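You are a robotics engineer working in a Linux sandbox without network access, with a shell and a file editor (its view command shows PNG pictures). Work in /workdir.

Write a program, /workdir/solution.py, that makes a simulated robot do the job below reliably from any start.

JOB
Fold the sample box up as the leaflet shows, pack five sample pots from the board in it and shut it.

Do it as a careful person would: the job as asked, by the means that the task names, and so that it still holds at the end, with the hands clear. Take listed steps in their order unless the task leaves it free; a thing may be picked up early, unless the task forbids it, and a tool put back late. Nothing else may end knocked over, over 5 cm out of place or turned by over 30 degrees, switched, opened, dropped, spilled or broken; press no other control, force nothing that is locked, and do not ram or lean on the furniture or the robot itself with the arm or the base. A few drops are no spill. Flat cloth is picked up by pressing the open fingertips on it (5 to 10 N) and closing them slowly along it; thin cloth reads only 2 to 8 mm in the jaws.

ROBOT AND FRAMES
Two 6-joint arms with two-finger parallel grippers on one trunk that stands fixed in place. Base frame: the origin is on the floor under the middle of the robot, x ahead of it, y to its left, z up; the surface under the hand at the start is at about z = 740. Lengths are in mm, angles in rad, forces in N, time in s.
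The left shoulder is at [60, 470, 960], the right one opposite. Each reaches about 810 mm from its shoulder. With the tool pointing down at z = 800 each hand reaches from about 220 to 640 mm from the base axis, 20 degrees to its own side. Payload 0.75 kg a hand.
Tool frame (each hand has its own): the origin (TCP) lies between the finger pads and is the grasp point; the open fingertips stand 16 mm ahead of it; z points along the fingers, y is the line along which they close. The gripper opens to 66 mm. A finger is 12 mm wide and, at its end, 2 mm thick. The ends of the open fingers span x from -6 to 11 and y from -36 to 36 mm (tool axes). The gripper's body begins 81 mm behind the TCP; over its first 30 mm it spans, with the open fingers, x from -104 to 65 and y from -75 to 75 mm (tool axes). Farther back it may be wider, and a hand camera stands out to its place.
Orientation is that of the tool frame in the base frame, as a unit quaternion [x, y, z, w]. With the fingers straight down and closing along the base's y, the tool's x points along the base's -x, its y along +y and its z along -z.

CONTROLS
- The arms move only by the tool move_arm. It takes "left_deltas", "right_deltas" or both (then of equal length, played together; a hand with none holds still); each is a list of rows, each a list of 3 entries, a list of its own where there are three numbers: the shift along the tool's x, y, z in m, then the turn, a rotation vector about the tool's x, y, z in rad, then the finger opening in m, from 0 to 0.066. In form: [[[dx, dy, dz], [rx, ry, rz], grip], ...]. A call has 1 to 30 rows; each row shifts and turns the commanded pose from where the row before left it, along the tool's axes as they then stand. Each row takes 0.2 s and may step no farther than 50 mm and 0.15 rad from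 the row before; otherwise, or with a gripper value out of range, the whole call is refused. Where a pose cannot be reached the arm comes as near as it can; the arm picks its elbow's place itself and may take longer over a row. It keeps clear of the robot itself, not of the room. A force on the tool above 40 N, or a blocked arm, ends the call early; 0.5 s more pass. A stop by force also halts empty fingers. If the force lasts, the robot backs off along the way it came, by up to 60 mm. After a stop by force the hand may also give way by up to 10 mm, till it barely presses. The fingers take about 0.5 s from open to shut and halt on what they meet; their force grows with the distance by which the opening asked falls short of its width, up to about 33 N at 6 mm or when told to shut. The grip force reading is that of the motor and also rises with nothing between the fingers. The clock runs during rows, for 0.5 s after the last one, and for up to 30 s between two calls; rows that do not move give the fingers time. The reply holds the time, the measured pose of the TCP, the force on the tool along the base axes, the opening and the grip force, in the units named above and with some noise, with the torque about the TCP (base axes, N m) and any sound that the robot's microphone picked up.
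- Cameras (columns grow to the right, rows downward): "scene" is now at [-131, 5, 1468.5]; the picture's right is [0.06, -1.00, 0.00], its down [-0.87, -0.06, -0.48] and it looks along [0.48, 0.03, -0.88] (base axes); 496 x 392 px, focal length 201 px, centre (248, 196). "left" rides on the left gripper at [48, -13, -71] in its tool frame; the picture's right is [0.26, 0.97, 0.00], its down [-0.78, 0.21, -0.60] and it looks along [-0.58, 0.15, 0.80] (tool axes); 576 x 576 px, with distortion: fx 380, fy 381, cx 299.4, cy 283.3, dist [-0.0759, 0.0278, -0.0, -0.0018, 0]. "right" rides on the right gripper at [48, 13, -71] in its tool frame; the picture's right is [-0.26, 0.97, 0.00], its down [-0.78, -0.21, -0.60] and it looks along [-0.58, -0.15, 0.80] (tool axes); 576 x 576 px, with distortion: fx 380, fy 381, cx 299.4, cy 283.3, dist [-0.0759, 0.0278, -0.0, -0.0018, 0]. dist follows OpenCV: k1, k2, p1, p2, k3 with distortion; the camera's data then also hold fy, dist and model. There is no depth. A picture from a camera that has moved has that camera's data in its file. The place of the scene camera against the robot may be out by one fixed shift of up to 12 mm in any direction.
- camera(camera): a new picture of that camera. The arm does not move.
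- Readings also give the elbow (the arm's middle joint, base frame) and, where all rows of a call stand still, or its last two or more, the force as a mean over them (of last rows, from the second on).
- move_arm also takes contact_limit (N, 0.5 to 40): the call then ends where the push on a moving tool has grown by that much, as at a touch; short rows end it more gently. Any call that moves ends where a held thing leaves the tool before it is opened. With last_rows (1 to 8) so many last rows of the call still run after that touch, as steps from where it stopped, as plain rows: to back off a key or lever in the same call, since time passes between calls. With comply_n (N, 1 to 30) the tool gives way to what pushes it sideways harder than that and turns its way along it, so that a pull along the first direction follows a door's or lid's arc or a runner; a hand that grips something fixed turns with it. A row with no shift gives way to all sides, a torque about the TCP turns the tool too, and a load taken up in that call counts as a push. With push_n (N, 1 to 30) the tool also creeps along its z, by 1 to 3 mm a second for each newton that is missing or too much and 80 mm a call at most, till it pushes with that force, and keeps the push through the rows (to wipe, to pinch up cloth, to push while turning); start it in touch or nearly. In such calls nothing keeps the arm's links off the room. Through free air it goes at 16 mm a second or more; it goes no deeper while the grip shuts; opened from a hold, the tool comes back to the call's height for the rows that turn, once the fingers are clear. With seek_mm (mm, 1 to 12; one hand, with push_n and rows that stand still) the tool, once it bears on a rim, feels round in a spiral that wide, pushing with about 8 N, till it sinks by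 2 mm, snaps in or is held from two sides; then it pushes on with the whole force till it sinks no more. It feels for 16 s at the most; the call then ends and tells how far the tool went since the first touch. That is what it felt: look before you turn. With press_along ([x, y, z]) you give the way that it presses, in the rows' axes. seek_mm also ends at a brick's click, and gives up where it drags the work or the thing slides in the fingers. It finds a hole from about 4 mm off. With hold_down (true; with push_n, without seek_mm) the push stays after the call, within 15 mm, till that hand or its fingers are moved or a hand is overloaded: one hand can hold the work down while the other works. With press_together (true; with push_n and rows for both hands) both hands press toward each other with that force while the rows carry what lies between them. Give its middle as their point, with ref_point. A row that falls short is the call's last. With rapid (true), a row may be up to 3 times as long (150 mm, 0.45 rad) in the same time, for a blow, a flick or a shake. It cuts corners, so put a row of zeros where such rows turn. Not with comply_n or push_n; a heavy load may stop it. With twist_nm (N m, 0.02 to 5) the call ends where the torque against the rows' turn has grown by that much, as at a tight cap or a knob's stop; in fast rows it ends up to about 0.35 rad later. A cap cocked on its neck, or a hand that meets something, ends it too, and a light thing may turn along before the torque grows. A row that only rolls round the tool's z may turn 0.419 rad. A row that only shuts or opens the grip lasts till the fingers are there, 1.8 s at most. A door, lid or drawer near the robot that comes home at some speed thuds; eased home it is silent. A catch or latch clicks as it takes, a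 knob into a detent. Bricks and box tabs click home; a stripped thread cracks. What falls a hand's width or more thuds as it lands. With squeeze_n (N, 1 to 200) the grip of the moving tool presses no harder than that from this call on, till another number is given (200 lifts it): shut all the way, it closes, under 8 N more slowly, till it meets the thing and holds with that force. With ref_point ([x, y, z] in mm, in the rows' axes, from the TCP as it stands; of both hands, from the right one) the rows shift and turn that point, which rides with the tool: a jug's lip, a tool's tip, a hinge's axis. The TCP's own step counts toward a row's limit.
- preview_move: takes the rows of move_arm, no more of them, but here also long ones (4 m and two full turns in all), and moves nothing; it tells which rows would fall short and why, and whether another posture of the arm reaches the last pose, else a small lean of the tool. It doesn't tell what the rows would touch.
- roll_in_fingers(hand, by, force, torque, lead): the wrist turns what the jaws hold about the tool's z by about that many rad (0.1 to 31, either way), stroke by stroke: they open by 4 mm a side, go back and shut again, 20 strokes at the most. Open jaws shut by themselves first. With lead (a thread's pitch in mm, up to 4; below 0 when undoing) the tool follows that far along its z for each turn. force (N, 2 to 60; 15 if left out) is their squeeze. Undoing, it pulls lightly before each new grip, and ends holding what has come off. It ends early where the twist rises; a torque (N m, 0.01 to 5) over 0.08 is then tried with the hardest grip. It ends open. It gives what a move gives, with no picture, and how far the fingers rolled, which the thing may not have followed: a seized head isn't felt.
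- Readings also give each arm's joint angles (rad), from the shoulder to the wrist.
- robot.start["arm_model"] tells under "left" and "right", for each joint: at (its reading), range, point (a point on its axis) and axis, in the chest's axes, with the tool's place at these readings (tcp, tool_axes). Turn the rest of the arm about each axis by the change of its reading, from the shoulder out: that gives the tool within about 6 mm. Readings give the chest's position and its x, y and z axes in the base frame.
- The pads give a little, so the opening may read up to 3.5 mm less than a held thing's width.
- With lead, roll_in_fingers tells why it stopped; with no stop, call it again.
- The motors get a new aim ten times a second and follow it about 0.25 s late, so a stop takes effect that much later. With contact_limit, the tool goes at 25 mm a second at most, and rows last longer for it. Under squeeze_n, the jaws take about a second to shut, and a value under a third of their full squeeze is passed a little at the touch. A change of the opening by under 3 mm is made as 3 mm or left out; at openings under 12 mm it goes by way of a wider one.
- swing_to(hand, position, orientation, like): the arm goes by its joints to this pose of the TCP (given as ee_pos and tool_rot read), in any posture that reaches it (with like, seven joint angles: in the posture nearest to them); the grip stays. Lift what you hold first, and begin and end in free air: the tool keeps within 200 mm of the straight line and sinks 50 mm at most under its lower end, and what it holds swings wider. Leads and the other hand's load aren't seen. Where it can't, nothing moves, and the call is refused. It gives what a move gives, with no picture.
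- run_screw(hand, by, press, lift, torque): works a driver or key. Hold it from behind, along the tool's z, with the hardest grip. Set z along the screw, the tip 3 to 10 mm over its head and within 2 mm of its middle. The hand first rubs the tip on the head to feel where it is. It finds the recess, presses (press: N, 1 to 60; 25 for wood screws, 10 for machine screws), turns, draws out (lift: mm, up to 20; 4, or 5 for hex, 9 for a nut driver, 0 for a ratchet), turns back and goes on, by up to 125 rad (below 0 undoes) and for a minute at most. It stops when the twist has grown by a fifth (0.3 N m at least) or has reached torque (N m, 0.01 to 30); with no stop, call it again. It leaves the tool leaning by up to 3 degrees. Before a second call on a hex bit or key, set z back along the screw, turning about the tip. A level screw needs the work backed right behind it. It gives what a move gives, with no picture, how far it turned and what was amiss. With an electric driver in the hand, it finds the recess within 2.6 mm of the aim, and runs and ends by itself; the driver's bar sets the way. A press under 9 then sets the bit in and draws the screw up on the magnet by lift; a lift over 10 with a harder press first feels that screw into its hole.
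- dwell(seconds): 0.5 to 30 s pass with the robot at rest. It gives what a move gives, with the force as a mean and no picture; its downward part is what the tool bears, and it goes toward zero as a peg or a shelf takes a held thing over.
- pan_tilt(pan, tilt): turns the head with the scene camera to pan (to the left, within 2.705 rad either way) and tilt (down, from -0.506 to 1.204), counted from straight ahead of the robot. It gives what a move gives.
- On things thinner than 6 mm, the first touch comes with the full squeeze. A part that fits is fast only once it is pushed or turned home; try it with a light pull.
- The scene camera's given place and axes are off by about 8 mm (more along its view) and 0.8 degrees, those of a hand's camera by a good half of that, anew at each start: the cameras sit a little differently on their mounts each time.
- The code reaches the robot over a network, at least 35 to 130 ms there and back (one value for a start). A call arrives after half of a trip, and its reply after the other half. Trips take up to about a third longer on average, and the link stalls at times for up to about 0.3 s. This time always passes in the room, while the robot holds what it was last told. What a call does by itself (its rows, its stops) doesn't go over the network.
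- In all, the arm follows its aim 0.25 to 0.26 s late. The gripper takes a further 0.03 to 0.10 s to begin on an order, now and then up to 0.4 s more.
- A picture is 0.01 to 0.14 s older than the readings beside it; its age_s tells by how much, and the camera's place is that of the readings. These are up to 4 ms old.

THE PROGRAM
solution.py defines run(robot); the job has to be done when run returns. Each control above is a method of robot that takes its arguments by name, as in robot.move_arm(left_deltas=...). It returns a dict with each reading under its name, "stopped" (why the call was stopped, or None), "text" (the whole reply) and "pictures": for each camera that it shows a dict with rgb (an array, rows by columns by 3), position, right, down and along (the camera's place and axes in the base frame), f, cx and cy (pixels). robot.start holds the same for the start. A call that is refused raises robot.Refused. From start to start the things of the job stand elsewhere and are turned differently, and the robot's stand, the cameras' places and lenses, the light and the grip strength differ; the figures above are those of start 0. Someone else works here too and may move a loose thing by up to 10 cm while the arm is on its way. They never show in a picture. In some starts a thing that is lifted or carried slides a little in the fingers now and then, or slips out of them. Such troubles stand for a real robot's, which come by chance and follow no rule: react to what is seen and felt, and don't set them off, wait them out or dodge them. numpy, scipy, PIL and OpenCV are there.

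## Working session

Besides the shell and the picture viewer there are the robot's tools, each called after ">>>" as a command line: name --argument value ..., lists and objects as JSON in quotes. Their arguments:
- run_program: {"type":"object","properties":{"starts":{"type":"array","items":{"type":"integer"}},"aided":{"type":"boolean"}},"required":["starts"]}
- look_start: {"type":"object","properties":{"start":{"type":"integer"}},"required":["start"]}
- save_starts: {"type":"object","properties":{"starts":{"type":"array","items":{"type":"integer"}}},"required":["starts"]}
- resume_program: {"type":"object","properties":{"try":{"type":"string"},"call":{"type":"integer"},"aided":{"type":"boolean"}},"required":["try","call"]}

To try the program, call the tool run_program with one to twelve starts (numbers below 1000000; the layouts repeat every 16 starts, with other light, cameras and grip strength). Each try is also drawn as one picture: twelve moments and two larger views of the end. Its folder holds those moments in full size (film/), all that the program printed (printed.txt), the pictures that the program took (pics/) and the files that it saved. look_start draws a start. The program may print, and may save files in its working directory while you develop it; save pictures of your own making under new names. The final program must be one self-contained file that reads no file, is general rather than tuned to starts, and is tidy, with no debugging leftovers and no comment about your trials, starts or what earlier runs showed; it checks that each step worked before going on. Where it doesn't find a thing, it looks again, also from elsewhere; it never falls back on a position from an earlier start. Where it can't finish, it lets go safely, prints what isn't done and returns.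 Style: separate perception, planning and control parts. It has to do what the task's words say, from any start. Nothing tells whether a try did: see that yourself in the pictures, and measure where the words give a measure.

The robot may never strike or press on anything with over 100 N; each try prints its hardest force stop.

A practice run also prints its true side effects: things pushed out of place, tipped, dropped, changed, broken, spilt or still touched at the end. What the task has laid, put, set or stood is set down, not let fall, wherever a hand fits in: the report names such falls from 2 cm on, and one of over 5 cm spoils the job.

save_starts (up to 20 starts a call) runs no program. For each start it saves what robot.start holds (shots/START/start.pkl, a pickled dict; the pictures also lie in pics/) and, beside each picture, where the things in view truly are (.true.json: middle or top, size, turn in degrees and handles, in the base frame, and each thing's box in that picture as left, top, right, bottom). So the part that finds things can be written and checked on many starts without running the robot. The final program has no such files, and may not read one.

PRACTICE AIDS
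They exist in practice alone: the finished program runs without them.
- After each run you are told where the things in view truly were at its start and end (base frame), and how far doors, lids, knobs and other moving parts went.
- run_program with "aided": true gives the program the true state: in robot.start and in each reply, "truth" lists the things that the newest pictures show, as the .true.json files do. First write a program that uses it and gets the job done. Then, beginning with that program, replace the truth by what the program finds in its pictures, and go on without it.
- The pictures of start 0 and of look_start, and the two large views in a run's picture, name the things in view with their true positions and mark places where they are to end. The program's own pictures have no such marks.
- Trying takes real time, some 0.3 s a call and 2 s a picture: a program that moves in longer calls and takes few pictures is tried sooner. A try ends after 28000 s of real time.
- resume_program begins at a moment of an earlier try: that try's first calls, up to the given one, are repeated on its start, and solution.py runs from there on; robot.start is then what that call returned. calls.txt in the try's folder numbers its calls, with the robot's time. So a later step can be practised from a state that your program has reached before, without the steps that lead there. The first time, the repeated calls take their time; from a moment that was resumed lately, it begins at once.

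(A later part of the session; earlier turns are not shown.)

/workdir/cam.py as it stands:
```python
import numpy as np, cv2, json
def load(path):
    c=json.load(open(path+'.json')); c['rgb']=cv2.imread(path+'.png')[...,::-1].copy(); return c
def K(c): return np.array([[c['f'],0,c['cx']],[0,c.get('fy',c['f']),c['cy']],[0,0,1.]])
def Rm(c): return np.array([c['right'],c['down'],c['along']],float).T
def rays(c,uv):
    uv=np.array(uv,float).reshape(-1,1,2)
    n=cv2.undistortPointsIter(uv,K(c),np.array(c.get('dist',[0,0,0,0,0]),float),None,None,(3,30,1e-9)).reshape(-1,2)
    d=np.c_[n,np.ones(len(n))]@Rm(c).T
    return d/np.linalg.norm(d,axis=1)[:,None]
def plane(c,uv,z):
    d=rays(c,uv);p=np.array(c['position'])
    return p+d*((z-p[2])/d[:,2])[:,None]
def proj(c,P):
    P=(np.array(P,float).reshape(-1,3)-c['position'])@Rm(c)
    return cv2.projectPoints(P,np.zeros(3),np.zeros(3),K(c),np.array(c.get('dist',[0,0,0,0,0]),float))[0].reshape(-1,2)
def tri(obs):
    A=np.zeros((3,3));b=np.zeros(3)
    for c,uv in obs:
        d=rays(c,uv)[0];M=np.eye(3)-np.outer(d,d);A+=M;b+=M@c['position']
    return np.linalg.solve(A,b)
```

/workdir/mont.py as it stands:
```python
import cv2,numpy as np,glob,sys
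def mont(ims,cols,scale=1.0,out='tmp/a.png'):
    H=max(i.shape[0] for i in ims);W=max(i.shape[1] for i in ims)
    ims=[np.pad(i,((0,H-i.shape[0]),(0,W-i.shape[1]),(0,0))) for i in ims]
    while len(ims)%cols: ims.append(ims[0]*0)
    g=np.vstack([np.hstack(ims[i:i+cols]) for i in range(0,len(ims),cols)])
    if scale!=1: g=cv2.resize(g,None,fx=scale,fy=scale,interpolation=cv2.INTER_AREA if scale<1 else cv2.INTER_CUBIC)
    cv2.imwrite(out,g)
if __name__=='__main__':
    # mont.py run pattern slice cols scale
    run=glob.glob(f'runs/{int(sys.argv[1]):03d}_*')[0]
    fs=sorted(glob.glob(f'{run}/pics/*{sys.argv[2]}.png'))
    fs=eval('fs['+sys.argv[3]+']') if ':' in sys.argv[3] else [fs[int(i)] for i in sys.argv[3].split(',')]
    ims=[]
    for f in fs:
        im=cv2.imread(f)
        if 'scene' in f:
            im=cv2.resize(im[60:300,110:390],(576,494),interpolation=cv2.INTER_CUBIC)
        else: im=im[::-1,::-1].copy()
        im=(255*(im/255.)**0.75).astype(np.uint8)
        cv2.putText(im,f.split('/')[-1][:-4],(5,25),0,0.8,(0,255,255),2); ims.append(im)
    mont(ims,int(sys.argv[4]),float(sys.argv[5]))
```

```bash
cd /workdir; python3 ident4.py
```

```text
[  3.04   0.46 -14.28] [-2.73 -0.4   7.25] [-0.08  0.03  0.06] [378.7 336.4 755.4]
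[ -0.18   5.77 -16.8 ] [-2.   -7.99 22.69] [-0.21  0.22  0.15] [378.8 336.3 755.5]
[  1.36   5.01 -21.77] [-3.26 -7.51 27.3 ] [-0.24  0.18  0.17] [378.8 336.3 755.5]
[  0.13   3.04 -19.09] [  8.83 -11.54  12.5 ] [-0.31 -0.14  0.02] [519.3   1.1 753.5]
[  4.52  -0.34 -22.61] [-14.79  10.71  28.85] [-0.03  0.16  0.05] [519.5   3.4 753.3]
[ -4.19  -0.21 -23.64] [ 1.3   5.79 37.55] [ 0.19  0.07 -0.11] [520.    4.4 753.6]
[  3.22  -3.46 -16.46] [-1.46  1.02  7.42] [ 0.03  0.14 -0.04] [440.4 -12.9 752.4]
[ -2.85  -0.95 -14.06] [4.27 0.01 5.91] [-0.06 -0.06 -0.01] [440.2 -12.5 752.4]
[  0.52  -3.64 -17.42] [0.04 3.15 6.63] [-0.03 -0.17 -0.03] [439.9 -12.6 752.2]
   left 0 kp 74 [13.58  0.18] rms 3.51 tau rms 1.91   left 0 kp 75 [13.26  0.36] rms 3.68 tau rms 1.96
   left 1 kp 260 [ 3.85 -1.06] rms 6.46 tau rms 11.91   left 1 kp 262 [ 3.82 -1.12] rms 6.72 tau rms 11.98
   left 2 kp 313 [3.19 0.1 ] rms 9.27 tau rms 7.11   left 2 kp 317 [3.15 0.04] rms 9.28 tau rms 7.19
   left 3 kp 68 [14.6  -2.06] rms 4.54 tau rms 0.75   left 3 kp 60 [16.61 -2.39] rms 4.49 tau rms 0.64
   left 4 kp 143 [ 6.98 -0.23] rms 5.05 tau rms 2.09   left 4 kp 149 [ 6.7  -0.43] rms 5.23 tau rms 2.15
   left 5 kp 18 [55.34 -2.36] rms 6.25 tau rms 0.09   left 5 kp -6548450882477283328 [-0.  -4.7] rms 7.72 tau rms 0.0
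[  1.98  -0.53 -18.21] [-2.01  1.46  7.94] [ 0.08 -0.1  -0.01] [ 331.1 -379.7  756.3]
[ -2.24   0.92 -17.14] [ 4.37 -0.86  9.49] [-0.01 -0.1   0.08] [ 331.4 -380.2  756.3]
[ -3.45  -4.41 -18.88] [ 9.85  8.12 17.43] [ 0.09 -0.08  0.  ] [ 331.4 -380.5  756.2]
[ -4.51   2.8  -22.47] [ 8.29 -1.53 22.35] [-0.18 -0.15  0.08] [525.6 -44.7 757.7]
[ -1.25   5.29 -17.09] [ 8.49 -0.87  9.16] [-0.1  -0.18  0.02] [525.2 -44.6 757.9]
[  5.66  -2.57 -18.94] [-7.23  2.78 18.04] [ 0.17  0.04 -0.06] [525.2 -44.7 757.9]
[  3.67   1.56 -20.06] [-2.67  0.52 15.84] [ 0.01  0.34 -0.02] [453.4 -54.  755.3]
[  3.5    1.26 -17.88] [-2.58  0.18 12.76] [-0.02  0.24 -0.03] [452.4 -55.1 755.2]
[  0.35   1.34 -21.74] [ 4.07 -3.78 23.2 ] [0.01 0.03 0.02] [471.6 -72.1 755.3]
   right 0 kp 76 [13.14 -0.36] rms 3.56 tau rms 2.26   right 0 kp 77 [12.96  0.04] rms 3.43 tau rms 2.31
   right 1 kp 263 [3.8  0.28] rms 6.31 tau rms 11.07   right 1 kp 267 [3.75 0.27] rms 6.56 tau rms 11.2
   right 2 kp 346 [ 2.89 -3.25] rms 7.03 tau rms 6.91   right 2 kp 354 [ 2.83 -3.34] rms 7.1 tau rms 7.04
   right 3 kp 79 [12.62 -4.04] rms 3.23 tau rms 0.74   right 3 kp 69 [14.52 -4.09] rms 3.16 tau rms 0.64
   right 4 kp 141 [ 7.07 -0.93] rms 4.52 tau rms 1.92   right 4 kp 153 [ 6.54 -1.46] rms 4.49 tau rms 2.04
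   right 5 kp 18 [55.8   0.33] rms 5.3 tau rms 0.09   right 5 kp -22219370086067429376 [-0.   -0.59] rms 7.15 tau rms 0.0
```

```bash
cd /workdir; ls; ls dev runs; cat mk.sh; cat dev/lib0.py
```

```text
cam.py
dev
edgeres.py
errfit.py
errfit2.py
fing.py
fing2.py
flatfit.py
geo_truth.py
ident.py
ident2.py
ident3.py
ident4.py
kin0.py
lay.py
mk.sh
mont.py
mosaic.py
pics
rect.py
runs
servo.py
shots
solution.py
start0
tmp
dev:
e1.py
e2.py
e3.py
e4.py
e5.py
e6.py
e7.py
e8.py
e9.py
lib0.py
lib1.py

runs:
002_start0
003_start0
004_start11
005_start11
006_start11
007_start11
008_start11
009_start11
010_start11
011_start10
012_start11
013_start11
014_start11
015_start11
016_start11
017_start11
018_start11
#!/bin/bash
cd /workdir/dev; cat "$@" > ../solution.py
import numpy as np, pickle, cv2
from scipy.spatial.transform import Rotation as Rot
np.set_printoptions(precision=1, suppress=True, linewidth=170)
HANDS = ('left', 'right')
SIDE = {'left': -1.0, 'right': 1.0}
SHOULDER = {'left': np.array([60., 470., 960.]), 'right': np.array([60., -470., 960.])}
UPPER = np.array([59.5, 0., 300.]); FORE = 300.; TOOL = 199.8
LIM = np.array([[-3.054, 3.054], [-1.815, 1.2217], [0.035, 3.107], [-3.054, 3.054], [-1.833, 2.199], [-3.054, 3.054]])
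CAM_P = {'left': np.array([48., -13., -71.]), 'right': np.array([48., 13., -71.])}
CAM_A = {'left': np.array([-0.58, 0.15, 0.80]), 'right': np.array([-0.58, -0.15, 0.80])}
def unit(v):
    v = np.asarray(v, float); return v / np.linalg.norm(v)
def rz(a): c, s = np.cos(a), np.sin(a); return np.array([[c, -s, 0], [s, c, 0], [0, 0, 1.]])
def ry(a): c, s = np.cos(a), np.sin(a); return np.array([[c, 0, s], [0, 1., 0], [-s, 0, c]])
def rx(a): c, s = np.cos(a), np.sin(a); return np.array([[1., 0, 0], [0, c, -s], [0, s, c]])
def expm(v): return Rot.from_rotvec(v).as_matrix()
def logm(R): return Rot.from_matrix(R).as_rotvec()
def wrap(a): return (a + np.pi) % (2 * np.pi) - np.pi
def fk(h, q):
    R1 = rz(q[0]); R2 = R1 @ ry(q[1]); R3 = R2 @ ry(q[2])
    R = R3 @ rz(q[3]) @ ry(q[4]) @ rz(q[5])
    return SHOULDER[h] + R2 @ UPPER + R3[:, 2] * FORE + R[:, 2] * TOOL, R
def ik(h, p, R, near):
    w = p - R[:, 2] * TOOL - SHOULDER[h]
    q1 = np.arctan2(w[1], w[0]); r = np.hypot(w[0], w[1]); d = np.hypot(r, w[2]); L = np.linalg.norm(UPPER)
    c = (d * d - L * L - FORE * FORE) / (2 * L * FORE)
    if abs(c) > 1: return None
    bend = np.arccos(c); off = np.arctan2(UPPER[0], UPPER[2])
    q2 = np.arctan2(r, w[2]) - np.arctan2(FORE * np.sin(bend), L + FORE * c) - off
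    q3 = bend + off
    W = (rz(q1) @ ry(q2 + q3)).T @ R
    q5 = np.arccos(np.clip(W[2, 2], -1, 1)); q4 = np.arctan2(W[1, 2], W[0, 2]); q6 = np.arctan2(W[2, 1], -W[2, 0])
    sols = [np.array([q1, q2, q3, q4, q5, q6]), np.array([q1, q2, q3, wrap(q4 + np.pi), -q5, wrap(q6 + np.pi)])]
    return min(sols, key=lambda q: np.abs(q - near).sum())
def joints(r, h):
    a = np.array(r[h + '_joint angles'])[[0, 1, 3, 4, 5, 6]]; s = SIDE[h]
    return a * [s, 1, 1, s, 1, s]
def pose(r, h): return np.array(r[h + '_ee_pos'], float), Rot.from_quat(r[h + '_tool_rot']).as_matrix()
def tool(yaw=0., pitch=0., roll=0.):
    """heading yaw, fingers leaning forward by pitch, rolled about the fingers"""
    d = np.radians
    return rz(d(yaw)) @ ry(np.pi - d(pitch)) @ rz(d(roll))
KP = np.array([60., 270., 200., 20., 80., 20.])
def jac(h, q):
    R1 = rz(q[0]); R2 = R1 @ ry(q[1]); R3 = R2 @ ry(q[2]); R4 = R3 @ rz(q[3]); R5 = R4 @ ry(q[4])
    el = SHOULDER[h] + R2 @ UPPER; w = el + R3[:, 2] * FORE; tip = w + R5[:, 2] * (TOOL + 16)
    ax = [R1[:, 2], R1[:, 1], R1[:, 1], R3[:, 2], R4[:, 1], R5[:, 2]]; at = [SHOULDER[h], SHOULDER[h], el, w, w, w]
    return np.array([np.cross(a, tip - o) for a, o in zip(ax, at)]).T
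def pressed(h, p, R, F, near):
    q = ik(h, p, R, near)
    return fk(h, q + jac(h, q).T @ np.array(F, float) / 1000 / KP)
class Bot:
    def __init__(s, robot):
        s.robot = robot; s.r = robot.start; s.log = []
        s.cmd = {h: pose(s.r, h) for h in HANDS}
        s.grip = {h: 66. if s.r[h + '_finger_gap'] > 60 else (0. if s.r[h + '_finger_gap'] < 1 else s.r[h + '_finger_gap']) for h in HANDS}
        s.truth = {}; s.note(s.r)
    def note(s, r):
        for t in r.get('truth', []) or []: s.truth[t['name'].replace('sample box', '').strip() or 'box'] = t
    def angles(s):
        return {k: t['now'] for k, t in s.truth.items() if 'now' in t and abs(t['now']) > 0.5}
    def box(s):
        t = s.truth['box']; return np.array(t['centre'], float), t['yaw']
    def rows(s, h, path):
        p0, R0 = s.cmd[h]; out = []
        for p, R, g in path:
            out.append([list(R0.T @ (p - p0) / 1000), list(logm(R0.T @ R)), float(g) / 1000]); p0, R0 = p, R
        return out
    def play(s, paths, **kw):
        n = max(len(v) for v in paths.values())
        paths = {h: v + [v[-1]] * (n - len(v)) for h, v in paths.items()}
        for i in range(0, n, 30):
            part = {h: v[i:i + 30] for h, v in paths.items()}
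            r = s.robot.move_arm(**{h + '_deltas': s.rows(h, v) for h, v in part.items()}, **kw)
            for h, v in part.items(): s.cmd[h] = v[-1][:2]; s.grip[h] = v[-1][2]
            s.r = r; s.note(r)
            s.log.append(dict(kind='move', paths=part, kw=kw, r={k: v for k, v in r.items() if k != 'pictures'}))
            if r['stopped']:
                print('STOP', r['stopped'][:150])
                for h in HANDS: s.cmd[h] = pose(r, h)
                break
        return r
    def line(s, h, p, R=None, g=None, step=30., ang=0.12, start=None):
        p0, R0 = start[:2] if start else s.cmd[h]
        p = np.array(p, float); R = R0 if R is None else R; g = (start[2] if start else s.grip[h]) if g is None else g
        rv = logm(R0.T @ R)
        n = int(max(1, np.ceil(np.linalg.norm(p - p0) / step), np.ceil(np.linalg.norm(rv) / ang)))
        return [(p0 + (p - p0) * (i / n), R0 @ expm(rv * i / n), g) for i in range(1, n + 1)]
    def qcmd(s, h): return ik(h, *s.cmd[h], joints(s.r, h))
    def best(s, h, p, R):
        q = ik(h, p, R, np.array([0, 0, 0, 0, 2., 0]))
        if q[4] < 0: q = np.array([q[0], q[1], q[2], wrap(q[3] + np.pi), -q[4], wrap(q[5] + np.pi)])
        assert (q > LIM[:, 0]).all() and (q < LIM[:, 1]).all(), q
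        return q
    def jline(s, h, q, g=None, q0=None):
        q0 = s.qcmd(h) if q0 is None else q0; g = s.grip[h] if g is None else g
        n = 1
        while True:
            path = [(*fk(h, q0 + (q - q0) * i / n), g) for i in range(n + 1)]
            if all(np.linalg.norm(a[0] - b[0]) < 35 and np.linalg.norm(logm(a[1].T @ b[1])) < 0.14 for a, b in zip(path, path[1:])) and np.abs(q - q0).max() / n < 0.16: return path[1:]
            n += 1
    def swing(s, h, p, R, g=None): return s.jline(h, s.best(h, p, R), g)
    def go(s, h, p, R=None, g=None, step=30., **kw):
        return s.play({h: s.line(h, p, R, g, step)}, **kw)
    def sync(s, h, p, R):
        r = s.robot.swing_to(hand=h, position=[float(v) for v in p], orientation=[float(v) for v in Rot.from_matrix(R).as_quat()])
        s.r = r; s.cmd[h] = (np.array(p, float), R); return r
    def settle(s, h, p, R=None, n=3, gain=0.8):
        R = s.cmd[h][1] if R is None else R
        for i in range(n):
            pm, Rm = pose(s.r, h)
            if np.linalg.norm(pm - p) < 1.2: break
            s.go(h, s.cmd[h][0] + gain * (p - pm))
    def touch(s, h, step=1.5, fz=4.5, most=30):
        for i in range(int(most / step)):
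            z0 = s.r[h + '_ee_pos'][2]
            s.go(h, s.cmd[h][0] - [0, 0, step])
            dz = z0 - s.r[h + '_ee_pos'][2]
            if s.r[h + '_ft_force'][2] > fz and dz < 0.6 * step: return True
    def cam(s, c):
        r = s.robot.camera(camera=c); s.note(r)
        pic = r['pictures'][c]
        s.log.append(dict(kind='cam', cam=c, pic=pic, r={k: v for k, v in s.r.items() if k != 'pictures'}, truth=r.get('truth')))
        return pic
    def show(s, tag=''):
        r = s.r
        print(tag, *[f"| {h[0]} {s.tipbox(h)} e {np.array(r[h+'_ee_pos'])-s.cmd[h][0]} F {np.array(r[h+'_ft_force'])}" for h in HANDS], s.angles())
    def tipbox(s, h):
        p, R = pose(s.r, h); c, y = s.box(); c[2] = 740
        return rz(np.radians(y)).T @ (p + R[:, 2] * 16 - c)
    def save(s): pickle.dump(s.log, open('log.pkl', 'wb'))
```

```bash
cd /workdir; cat dev/lib1.py; cat dev/e8.py; cat cam.py; cat mont.py
```

```text
KP=np.array([65.,280,250,25,110,20])
OFF={'left':np.radians([-0.22,-1.23,1.61,-1.83,-3.18,0.52]),'right':np.radians([0,-0.18,-0.18,0.17,0.29,0.16])}
def grav(q):
    R1=rz(q[0]);R2=R1@ry(q[1]);R3=R2@ry(q[2]);R4=R3@rz(q[3]);R5=R4@ry(q[4]);R6=R5@rz(q[5])
    sh=np.zeros(3);el=R2@UPPER;w=el+R3[:,2]*FORE
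    ms=[(0.8,el*.75,1),(0.35,el+R3[:,2]*105,2),(0.42,el+R3[:,2]*250,3),(0.12,w+R5[:,2]*46,4),(0.75,w+R6@[-10,0,110],5)]
    ax=[R1[:,2],R1[:,1],R1[:,1],R3[:,2],R4[:,1],R5[:,2]];at=[sh,sh,el,w,w,w]
    return np.array([sum(m*9.81*np.cross((c-at[j])/1000,[0,0,-1])@ax[j] for m,c,k in ms if k>=j) for j in range(6)])
SAG=np.array([0,2.1,2.0,6,3,0])/1000;F0=np.array([0.3,5.6,4.5,2.3,3.3,2.5])/1000;F1=np.array([0,1.,1.,5,3,0])/1000
def TIP(side=0,gap=0): return np.array([3.7,side*gap/2,16.])
class Bot2(Bot):
    def __init__(s,robot):
        Bot.__init__(s,robot);s.aim={h:s.q(h) for h in HANDS};s.dir={h:np.zeros(6) for h in HANDS}
        c,y=s.box();s.frame(c,y)
    def frame(s,c,y): s.c=np.array([c[0],c[1],740.]);s.B=rz(np.radians(y))
    def q(s,h): return ik(h,*pose(s.r,h),joints(s.r,h))
    def at(s,h,pt):
        p,R=fk(h,s.q(h)+OFF[h]);return s.B.T@(p+R@pt-s.c)
    def solve(s,h,P,R,pt):
        R=s.B@R;return s.best(h,s.c+s.B@np.array(P,float)-R@pt,R)-OFF[h]
    def way(s,h,qs,g=None,F=(0,0,0)):
        g=s.grip[h] if g is None else g;out=[];qc0=s.qcmd(h) 
        for q in qs:
            G=grav(q);q=q+jac(h,q).T@(s.B@np.array(F,float))/1000/KP
            d=q-s.aim[h];s.dir[h]=np.clip(s.dir[h]+d/0.004,-1,1);s.aim[h]=q
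            qc=q-SAG*G+s.dir[h]*(F0+F1*abs(G))
            out+=s.jline(h,qc,g,qc0);qc0=qc
        return out
    def to(s,h,Ps,R,pt,g=None,F=(0,0,0),rest=0,**kw):
        Ps=np.atleast_2d(Ps);Rs=R if np.ndim(R)==3 else [R]*len(Ps)
        w=s.way(h,[s.solve(h,P,R,pt) for P,R in zip(Ps,Rs)],g,F)
        return s.play({h:w+w[-1:]*rest},**kw)
    def F(s,h): return s.B.T@np.array(s.r.get(h+'_mean force',s.r[h+'_ft_force']))
    def land(s,h,P,R,pt,step=1.5,fz=4.,most=20):
        P=np.array(P,float)
        for i in range(int(most/step)):
            z0=s.at(h,pt)[2];P[2]-=step;s.to(h,P,R,pt)
            if s.F(h)[2]>fz and z0-s.at(h,pt)[2]<0.6*step: return P
    def rep(s,tag,h,pt):
        t=s.truth['box'];print(tag,h[0],s.at(h,pt),'F',s.F(h),'gap',s.r[h+'_finger_gap'],s.angles(),t['centre'],t['yaw'],t.get('tilt'))
import copy,glob,os
ZB={'left':3.0,'right':0.7}
def dense(Ps,step):
    Ps=np.array(Ps,float);out=[Ps[0]]
    for a,c in zip(Ps,Ps[1:]):
        n=int(max(1,np.ceil(np.linalg.norm(c-a)/step)));out+=[a+(c-a)*i/n for i in range(1,n+1)]
    return np.array(out)
class Bot3(Bot2):
    def __init__(s,robot,prev=None):
        Bot2.__init__(s,robot);s.states={}
        if prev:
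            S=pickle.load(open(glob.glob(f'/workdir/runs/{prev:03d}_*/state.pkl')[0],'rb'));s.states=S
            t=min(S,key=lambda t:abs(t-robot.start['time']));print('resume',t,robot.start['time'])
            s.cmd,s.aim,s.dir,s.grip,s.c,s.B,T=copy.deepcopy(S[t]);T.update(s.truth);s.truth=T
    def play(s,paths,**kw):
        r=Bot2.play(s,paths,**kw)
        if r['stopped']: s.aim={h:s.q(h) for h in HANDS}
        if 'short' in r['text']: print('SHORT',[l for l in r['text'].split('\n') if 'short' in l][0][:200])
        s.states[r['time']]=copy.deepcopy((s.cmd,s.aim,s.dir,s.grip,s.c,s.B,s.truth));return r
    def save(s): Bot2.save(s);pickle.dump(s.states,open('state.pkl','wb'))
    def at(s,h,pt): return Bot2.at(s,h,pt)-[0,0,ZB[h]]
    def solve(s,h,P,R,pt): return Bot2.solve(s,h,np.array(P,float)+[0,0,ZB[h]],R,pt)
    def here(s,h,pt):
        p,R=fk(h,s.q(h)+OFF[h]);return s.at(h,pt),s.B.T@R
    def up(s,h,z=110,g=None):
        P,R=s.here(h,TIP());s.to(h,dense([P,[P[0],P[1],z]],15),R,TIP(),g)
    def track(s,h,W,F=(0,0,0),**kw):
        """W: rows of (P,R,side,gap)"""
        out=[]
        for P,R,side,g in W:
            c0=s.cmd[h];w=s.way(h,[s.solve(h,P,R,TIP(side,g))],g,F);out+=w;s.cmd[h]=w[-1][:2]
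            if len(out)==len(w): first=c0
        s.cmd[h]=first;return s.play({h:out},**kw)
    def hold(s,h,XY,R,f=20,z=3):
        pt=TIP();s.to(h,[(*XY,100)],R,pt,0);s.to(h,[(*XY,z+d) for d in (70,40,20,9)],R,pt)
        s.land(h,(*XY,z+9),R,pt,2,5);s.to(h,s.at(h,pt),R,pt,F=(0,0,-f),rest=2);s.rep('hold',h,pt)
    def unhold(s,h):
        P,R=s.here(h,TIP());s.to(h,[P]*2,R,TIP());s.up(h)
    def reframe(s): s.frame(*s.box())
    def angles(s):
        ab=lambda k:''.join(w[0] for w in k.split()).upper()
        return ' '.join(f"{ab(k)}:{t['now']:.0f}" for k,t in sorted(s.truth.items()) if 'now' in t and abs(t['now'])>0.5)
    def rep(s,tag,h,pt):
        t=s.truth['box'];print(tag,h[0],s.at(h,pt),'F',s.F(h),'g',s.r[h+'_finger_gap'],s.angles(),s.B.T@(np.array(t['centre'])-s.c),t['yaw'],t.get('tilt') or '','t',s.r['time'])
def edge_lift(b,h,E,yaw,roll,path,N=13):
    """E: point on the edge (box frame), yaw: push direction"""
    R=tool(yaw,10,roll);side=1 if roll<0 else -1;pt=TIP(side,66);d=rz(np.radians(yaw))[:,0];P0=np.array([*E,0.])-d*7
    b.to(h,[P0+[0,0,100]],R,pt,66);b.to(h,[P0+[0,0,z] for z in (70,40,20,10,5)],R,pt)
    b.land(h,P0+[0,0,5],R,pt,1,5);b.rep('land',h,pt)
    b.play({h:[(*b.cmd[h],g) for g in (58,50,42,34,26,26)]});pt=TIP(side,26);b.rep('close',h,pt)
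    P=b.at(h,pt);b.to(h,P,R,pt,F=N*d)
    for k,(D,f) in enumerate(path):
        b.to(h,P+D,R,pt,F=N*f)
        if k%3==2: b.rep('  lift',h,pt)
    P=b.at(h,pt);b.to(h,[P,P-d*8,P-d*20],R,pt);b.rep('off',h,pt)
def side_up(b,h,sx):
    yaw=0 if sx<0 else 180;roll=90*sx;side=-sx
    path=[(np.array([-sx*49.3*(1-np.cos(t)),0,49.3*np.sin(t)]),np.array([-sx*np.cos(t*.8),0,-np.sin(t*.8)])) for t in np.radians(np.arange(3,46,3.5))]
    edge_lift(b,h,(sx*150.8,0),yaw,roll,path)
    R=tool(yaw,35,roll);pt=TIP(side,66)
    b.to(h,(sx*172,0,35),R,pt,66);b.to(h,[(sx*162,0,z) for z in (20,10,6)]+[(sx*152,0,6),(sx*143,0,8)],R,pt)
    arc=lambda a,r=40,t=-3:(sx*(101.5+r*np.cos(np.radians(a))-t*np.sin(np.radians(a))),0,1.5+r*np.sin(np.radians(a))+t*np.cos(np.radians(a)))
    b.to(h,[arc(a) for a in np.arange(15,133,6.5)],R,pt);b.rep('over',h,pt)
    b.to(h,[arc(a) for a in np.arange(125,60,-10)]+[(sx*135,0,60),(sx*135,0,100)],R,pt);b.rep('done',h,pt)
def run(robot):
    b=Bot3(robot)
    try:
        pr=TIP();Rl=b.B.T@tool(-45,0)
        b.play({'left':b.way('left',[b.solve('left',(0,40,100),Rl,pr)],0),'right':b.swing('right',np.array([330,-250,950.]),tool(40,10),0)})
        for h in HANDS: b.sync(h,*b.cmd[h])
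        b.hold('left',(0,40),Rl,6)
        p,R=b.cmd['left']
        b.play({'left':b.line('left',p+[75,0,0],step=5)},push_n=10);b.rep('drag','left',pr)
        b.sync('left',pose(b.r,'left')[0]+[0,0,60],R);b.aim['left']=b.q('left');b.reframe();b.up('left')
        b.hold('right',(50,0),b.B.T@tool(60,30))
        side_up(b,'left',-1)
        b.unhold('right');b.to('right',[(160,0,110)],tool(180,10,90),pr);b.reframe()
        b.hold('left',(-30,0),b.B.T@tool(-45,15))
        side_up(b,'right',1)
        b.cam('scene')
    finally: b.save()
import numpy as np, cv2, json
def load(path):
    c=json.load(open(path+'.json')); c['rgb']=cv2.imread(path+'.png')[...,::-1].copy(); return c
def K(c): return np.array([[c['f'],0,c['cx']],[0,c.get('fy',c['f']),c['cy']],[0,0,1.]])
def Rm(c): return np.array([c['right'],c['down'],c['along']],float).T
def rays(c,uv):
    uv=np.array(uv,float).reshape(-1,1,2)
    n=cv2.undistortPointsIter(uv,K(c),np.array(c.get('dist',[0,0,0,0,0]),float),None,None,(3,30,1e-9)).reshape(-1,2)
    d=np.c_[n,np.ones(len(n))]@Rm(c).T
    return d/np.linalg.norm(d,axis=1)[:,None]
def plane(c,uv,z):
    d=rays(c,uv);p=np.array(c['position'])
    return p+d*((z-p[2])/d[:,2])[:,None]
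def proj(c,P):
    P=(np.array(P,float).reshape(-1,3)-c['position'])@Rm(c)
    return cv2.projectPoints(P,np.zeros(3),np.zeros(3),K(c),np.array(c.get('dist',[0,0,0,0,0]),float))[0].reshape(-1,2)
def tri(obs):
    A=np.zeros((3,3));b=np.zeros(3)
    for c,uv in obs:
        d=rays(c,uv)[0];M=np.eye(3)-np.outer(d,d);A+=M;b+=M@c['position']
    return np.linalg.solve(A,b)
import cv2,numpy as np,glob,sys
def mont(ims,cols,scale=1.0,out='tmp/a.png'):
    H=max(i.shape[0] for i in ims);W=max(i.shape[1] for i in ims)
    ims=[np.pad(i,((0,H-i.shape[0]),(0,W-i.shape[1]),(0,0))) for i in ims]
    while len(ims)%cols: ims.append(ims[0]*0)
    g=np.vstack([np.hstack(ims[i:i+cols]) for i in range(0,len(ims),cols)])
    if scale!=1: g=cv2.resize(g,None,fx=scale,fy=scale,interpolation=cv2.INTER_AREA if scale<1 else cv2.INTER_CUBIC)
    cv2.imwrite(out,g)
if __name__=='__main__':
    # mont.py run pattern slice cols scale
    run=glob.glob(f'runs/{int(sys.argv[1]):03d}_*')[0]
    fs=sorted(glob.glob(f'{run}/pics/*{sys.argv[2]}.png'))
    fs=eval('fs['+sys.argv[3]+']') if ':' in sys.argv[3] else [fs[int(i)] for i in sys.argv[3].split(',')]
    ims=[]
    for f in fs:
        im=cv2.imread(f)
        if 'scene' in f:
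            im=cv2.resize(im[60:300,110:390],(576,494),interpolation=cv2.INTER_CUBIC)
        else: im=im[::-1,::-1].copy()
        im=(255*(im/255.)**0.75).astype(np.uint8)
        cv2.putText(im,f.split('/')[-1][:-4],(5,25),0,0.8,(0,255,255),2); ims.append(im)
    mont(ims,int(sys.argv[4]),float(sys.argv[5]))
```

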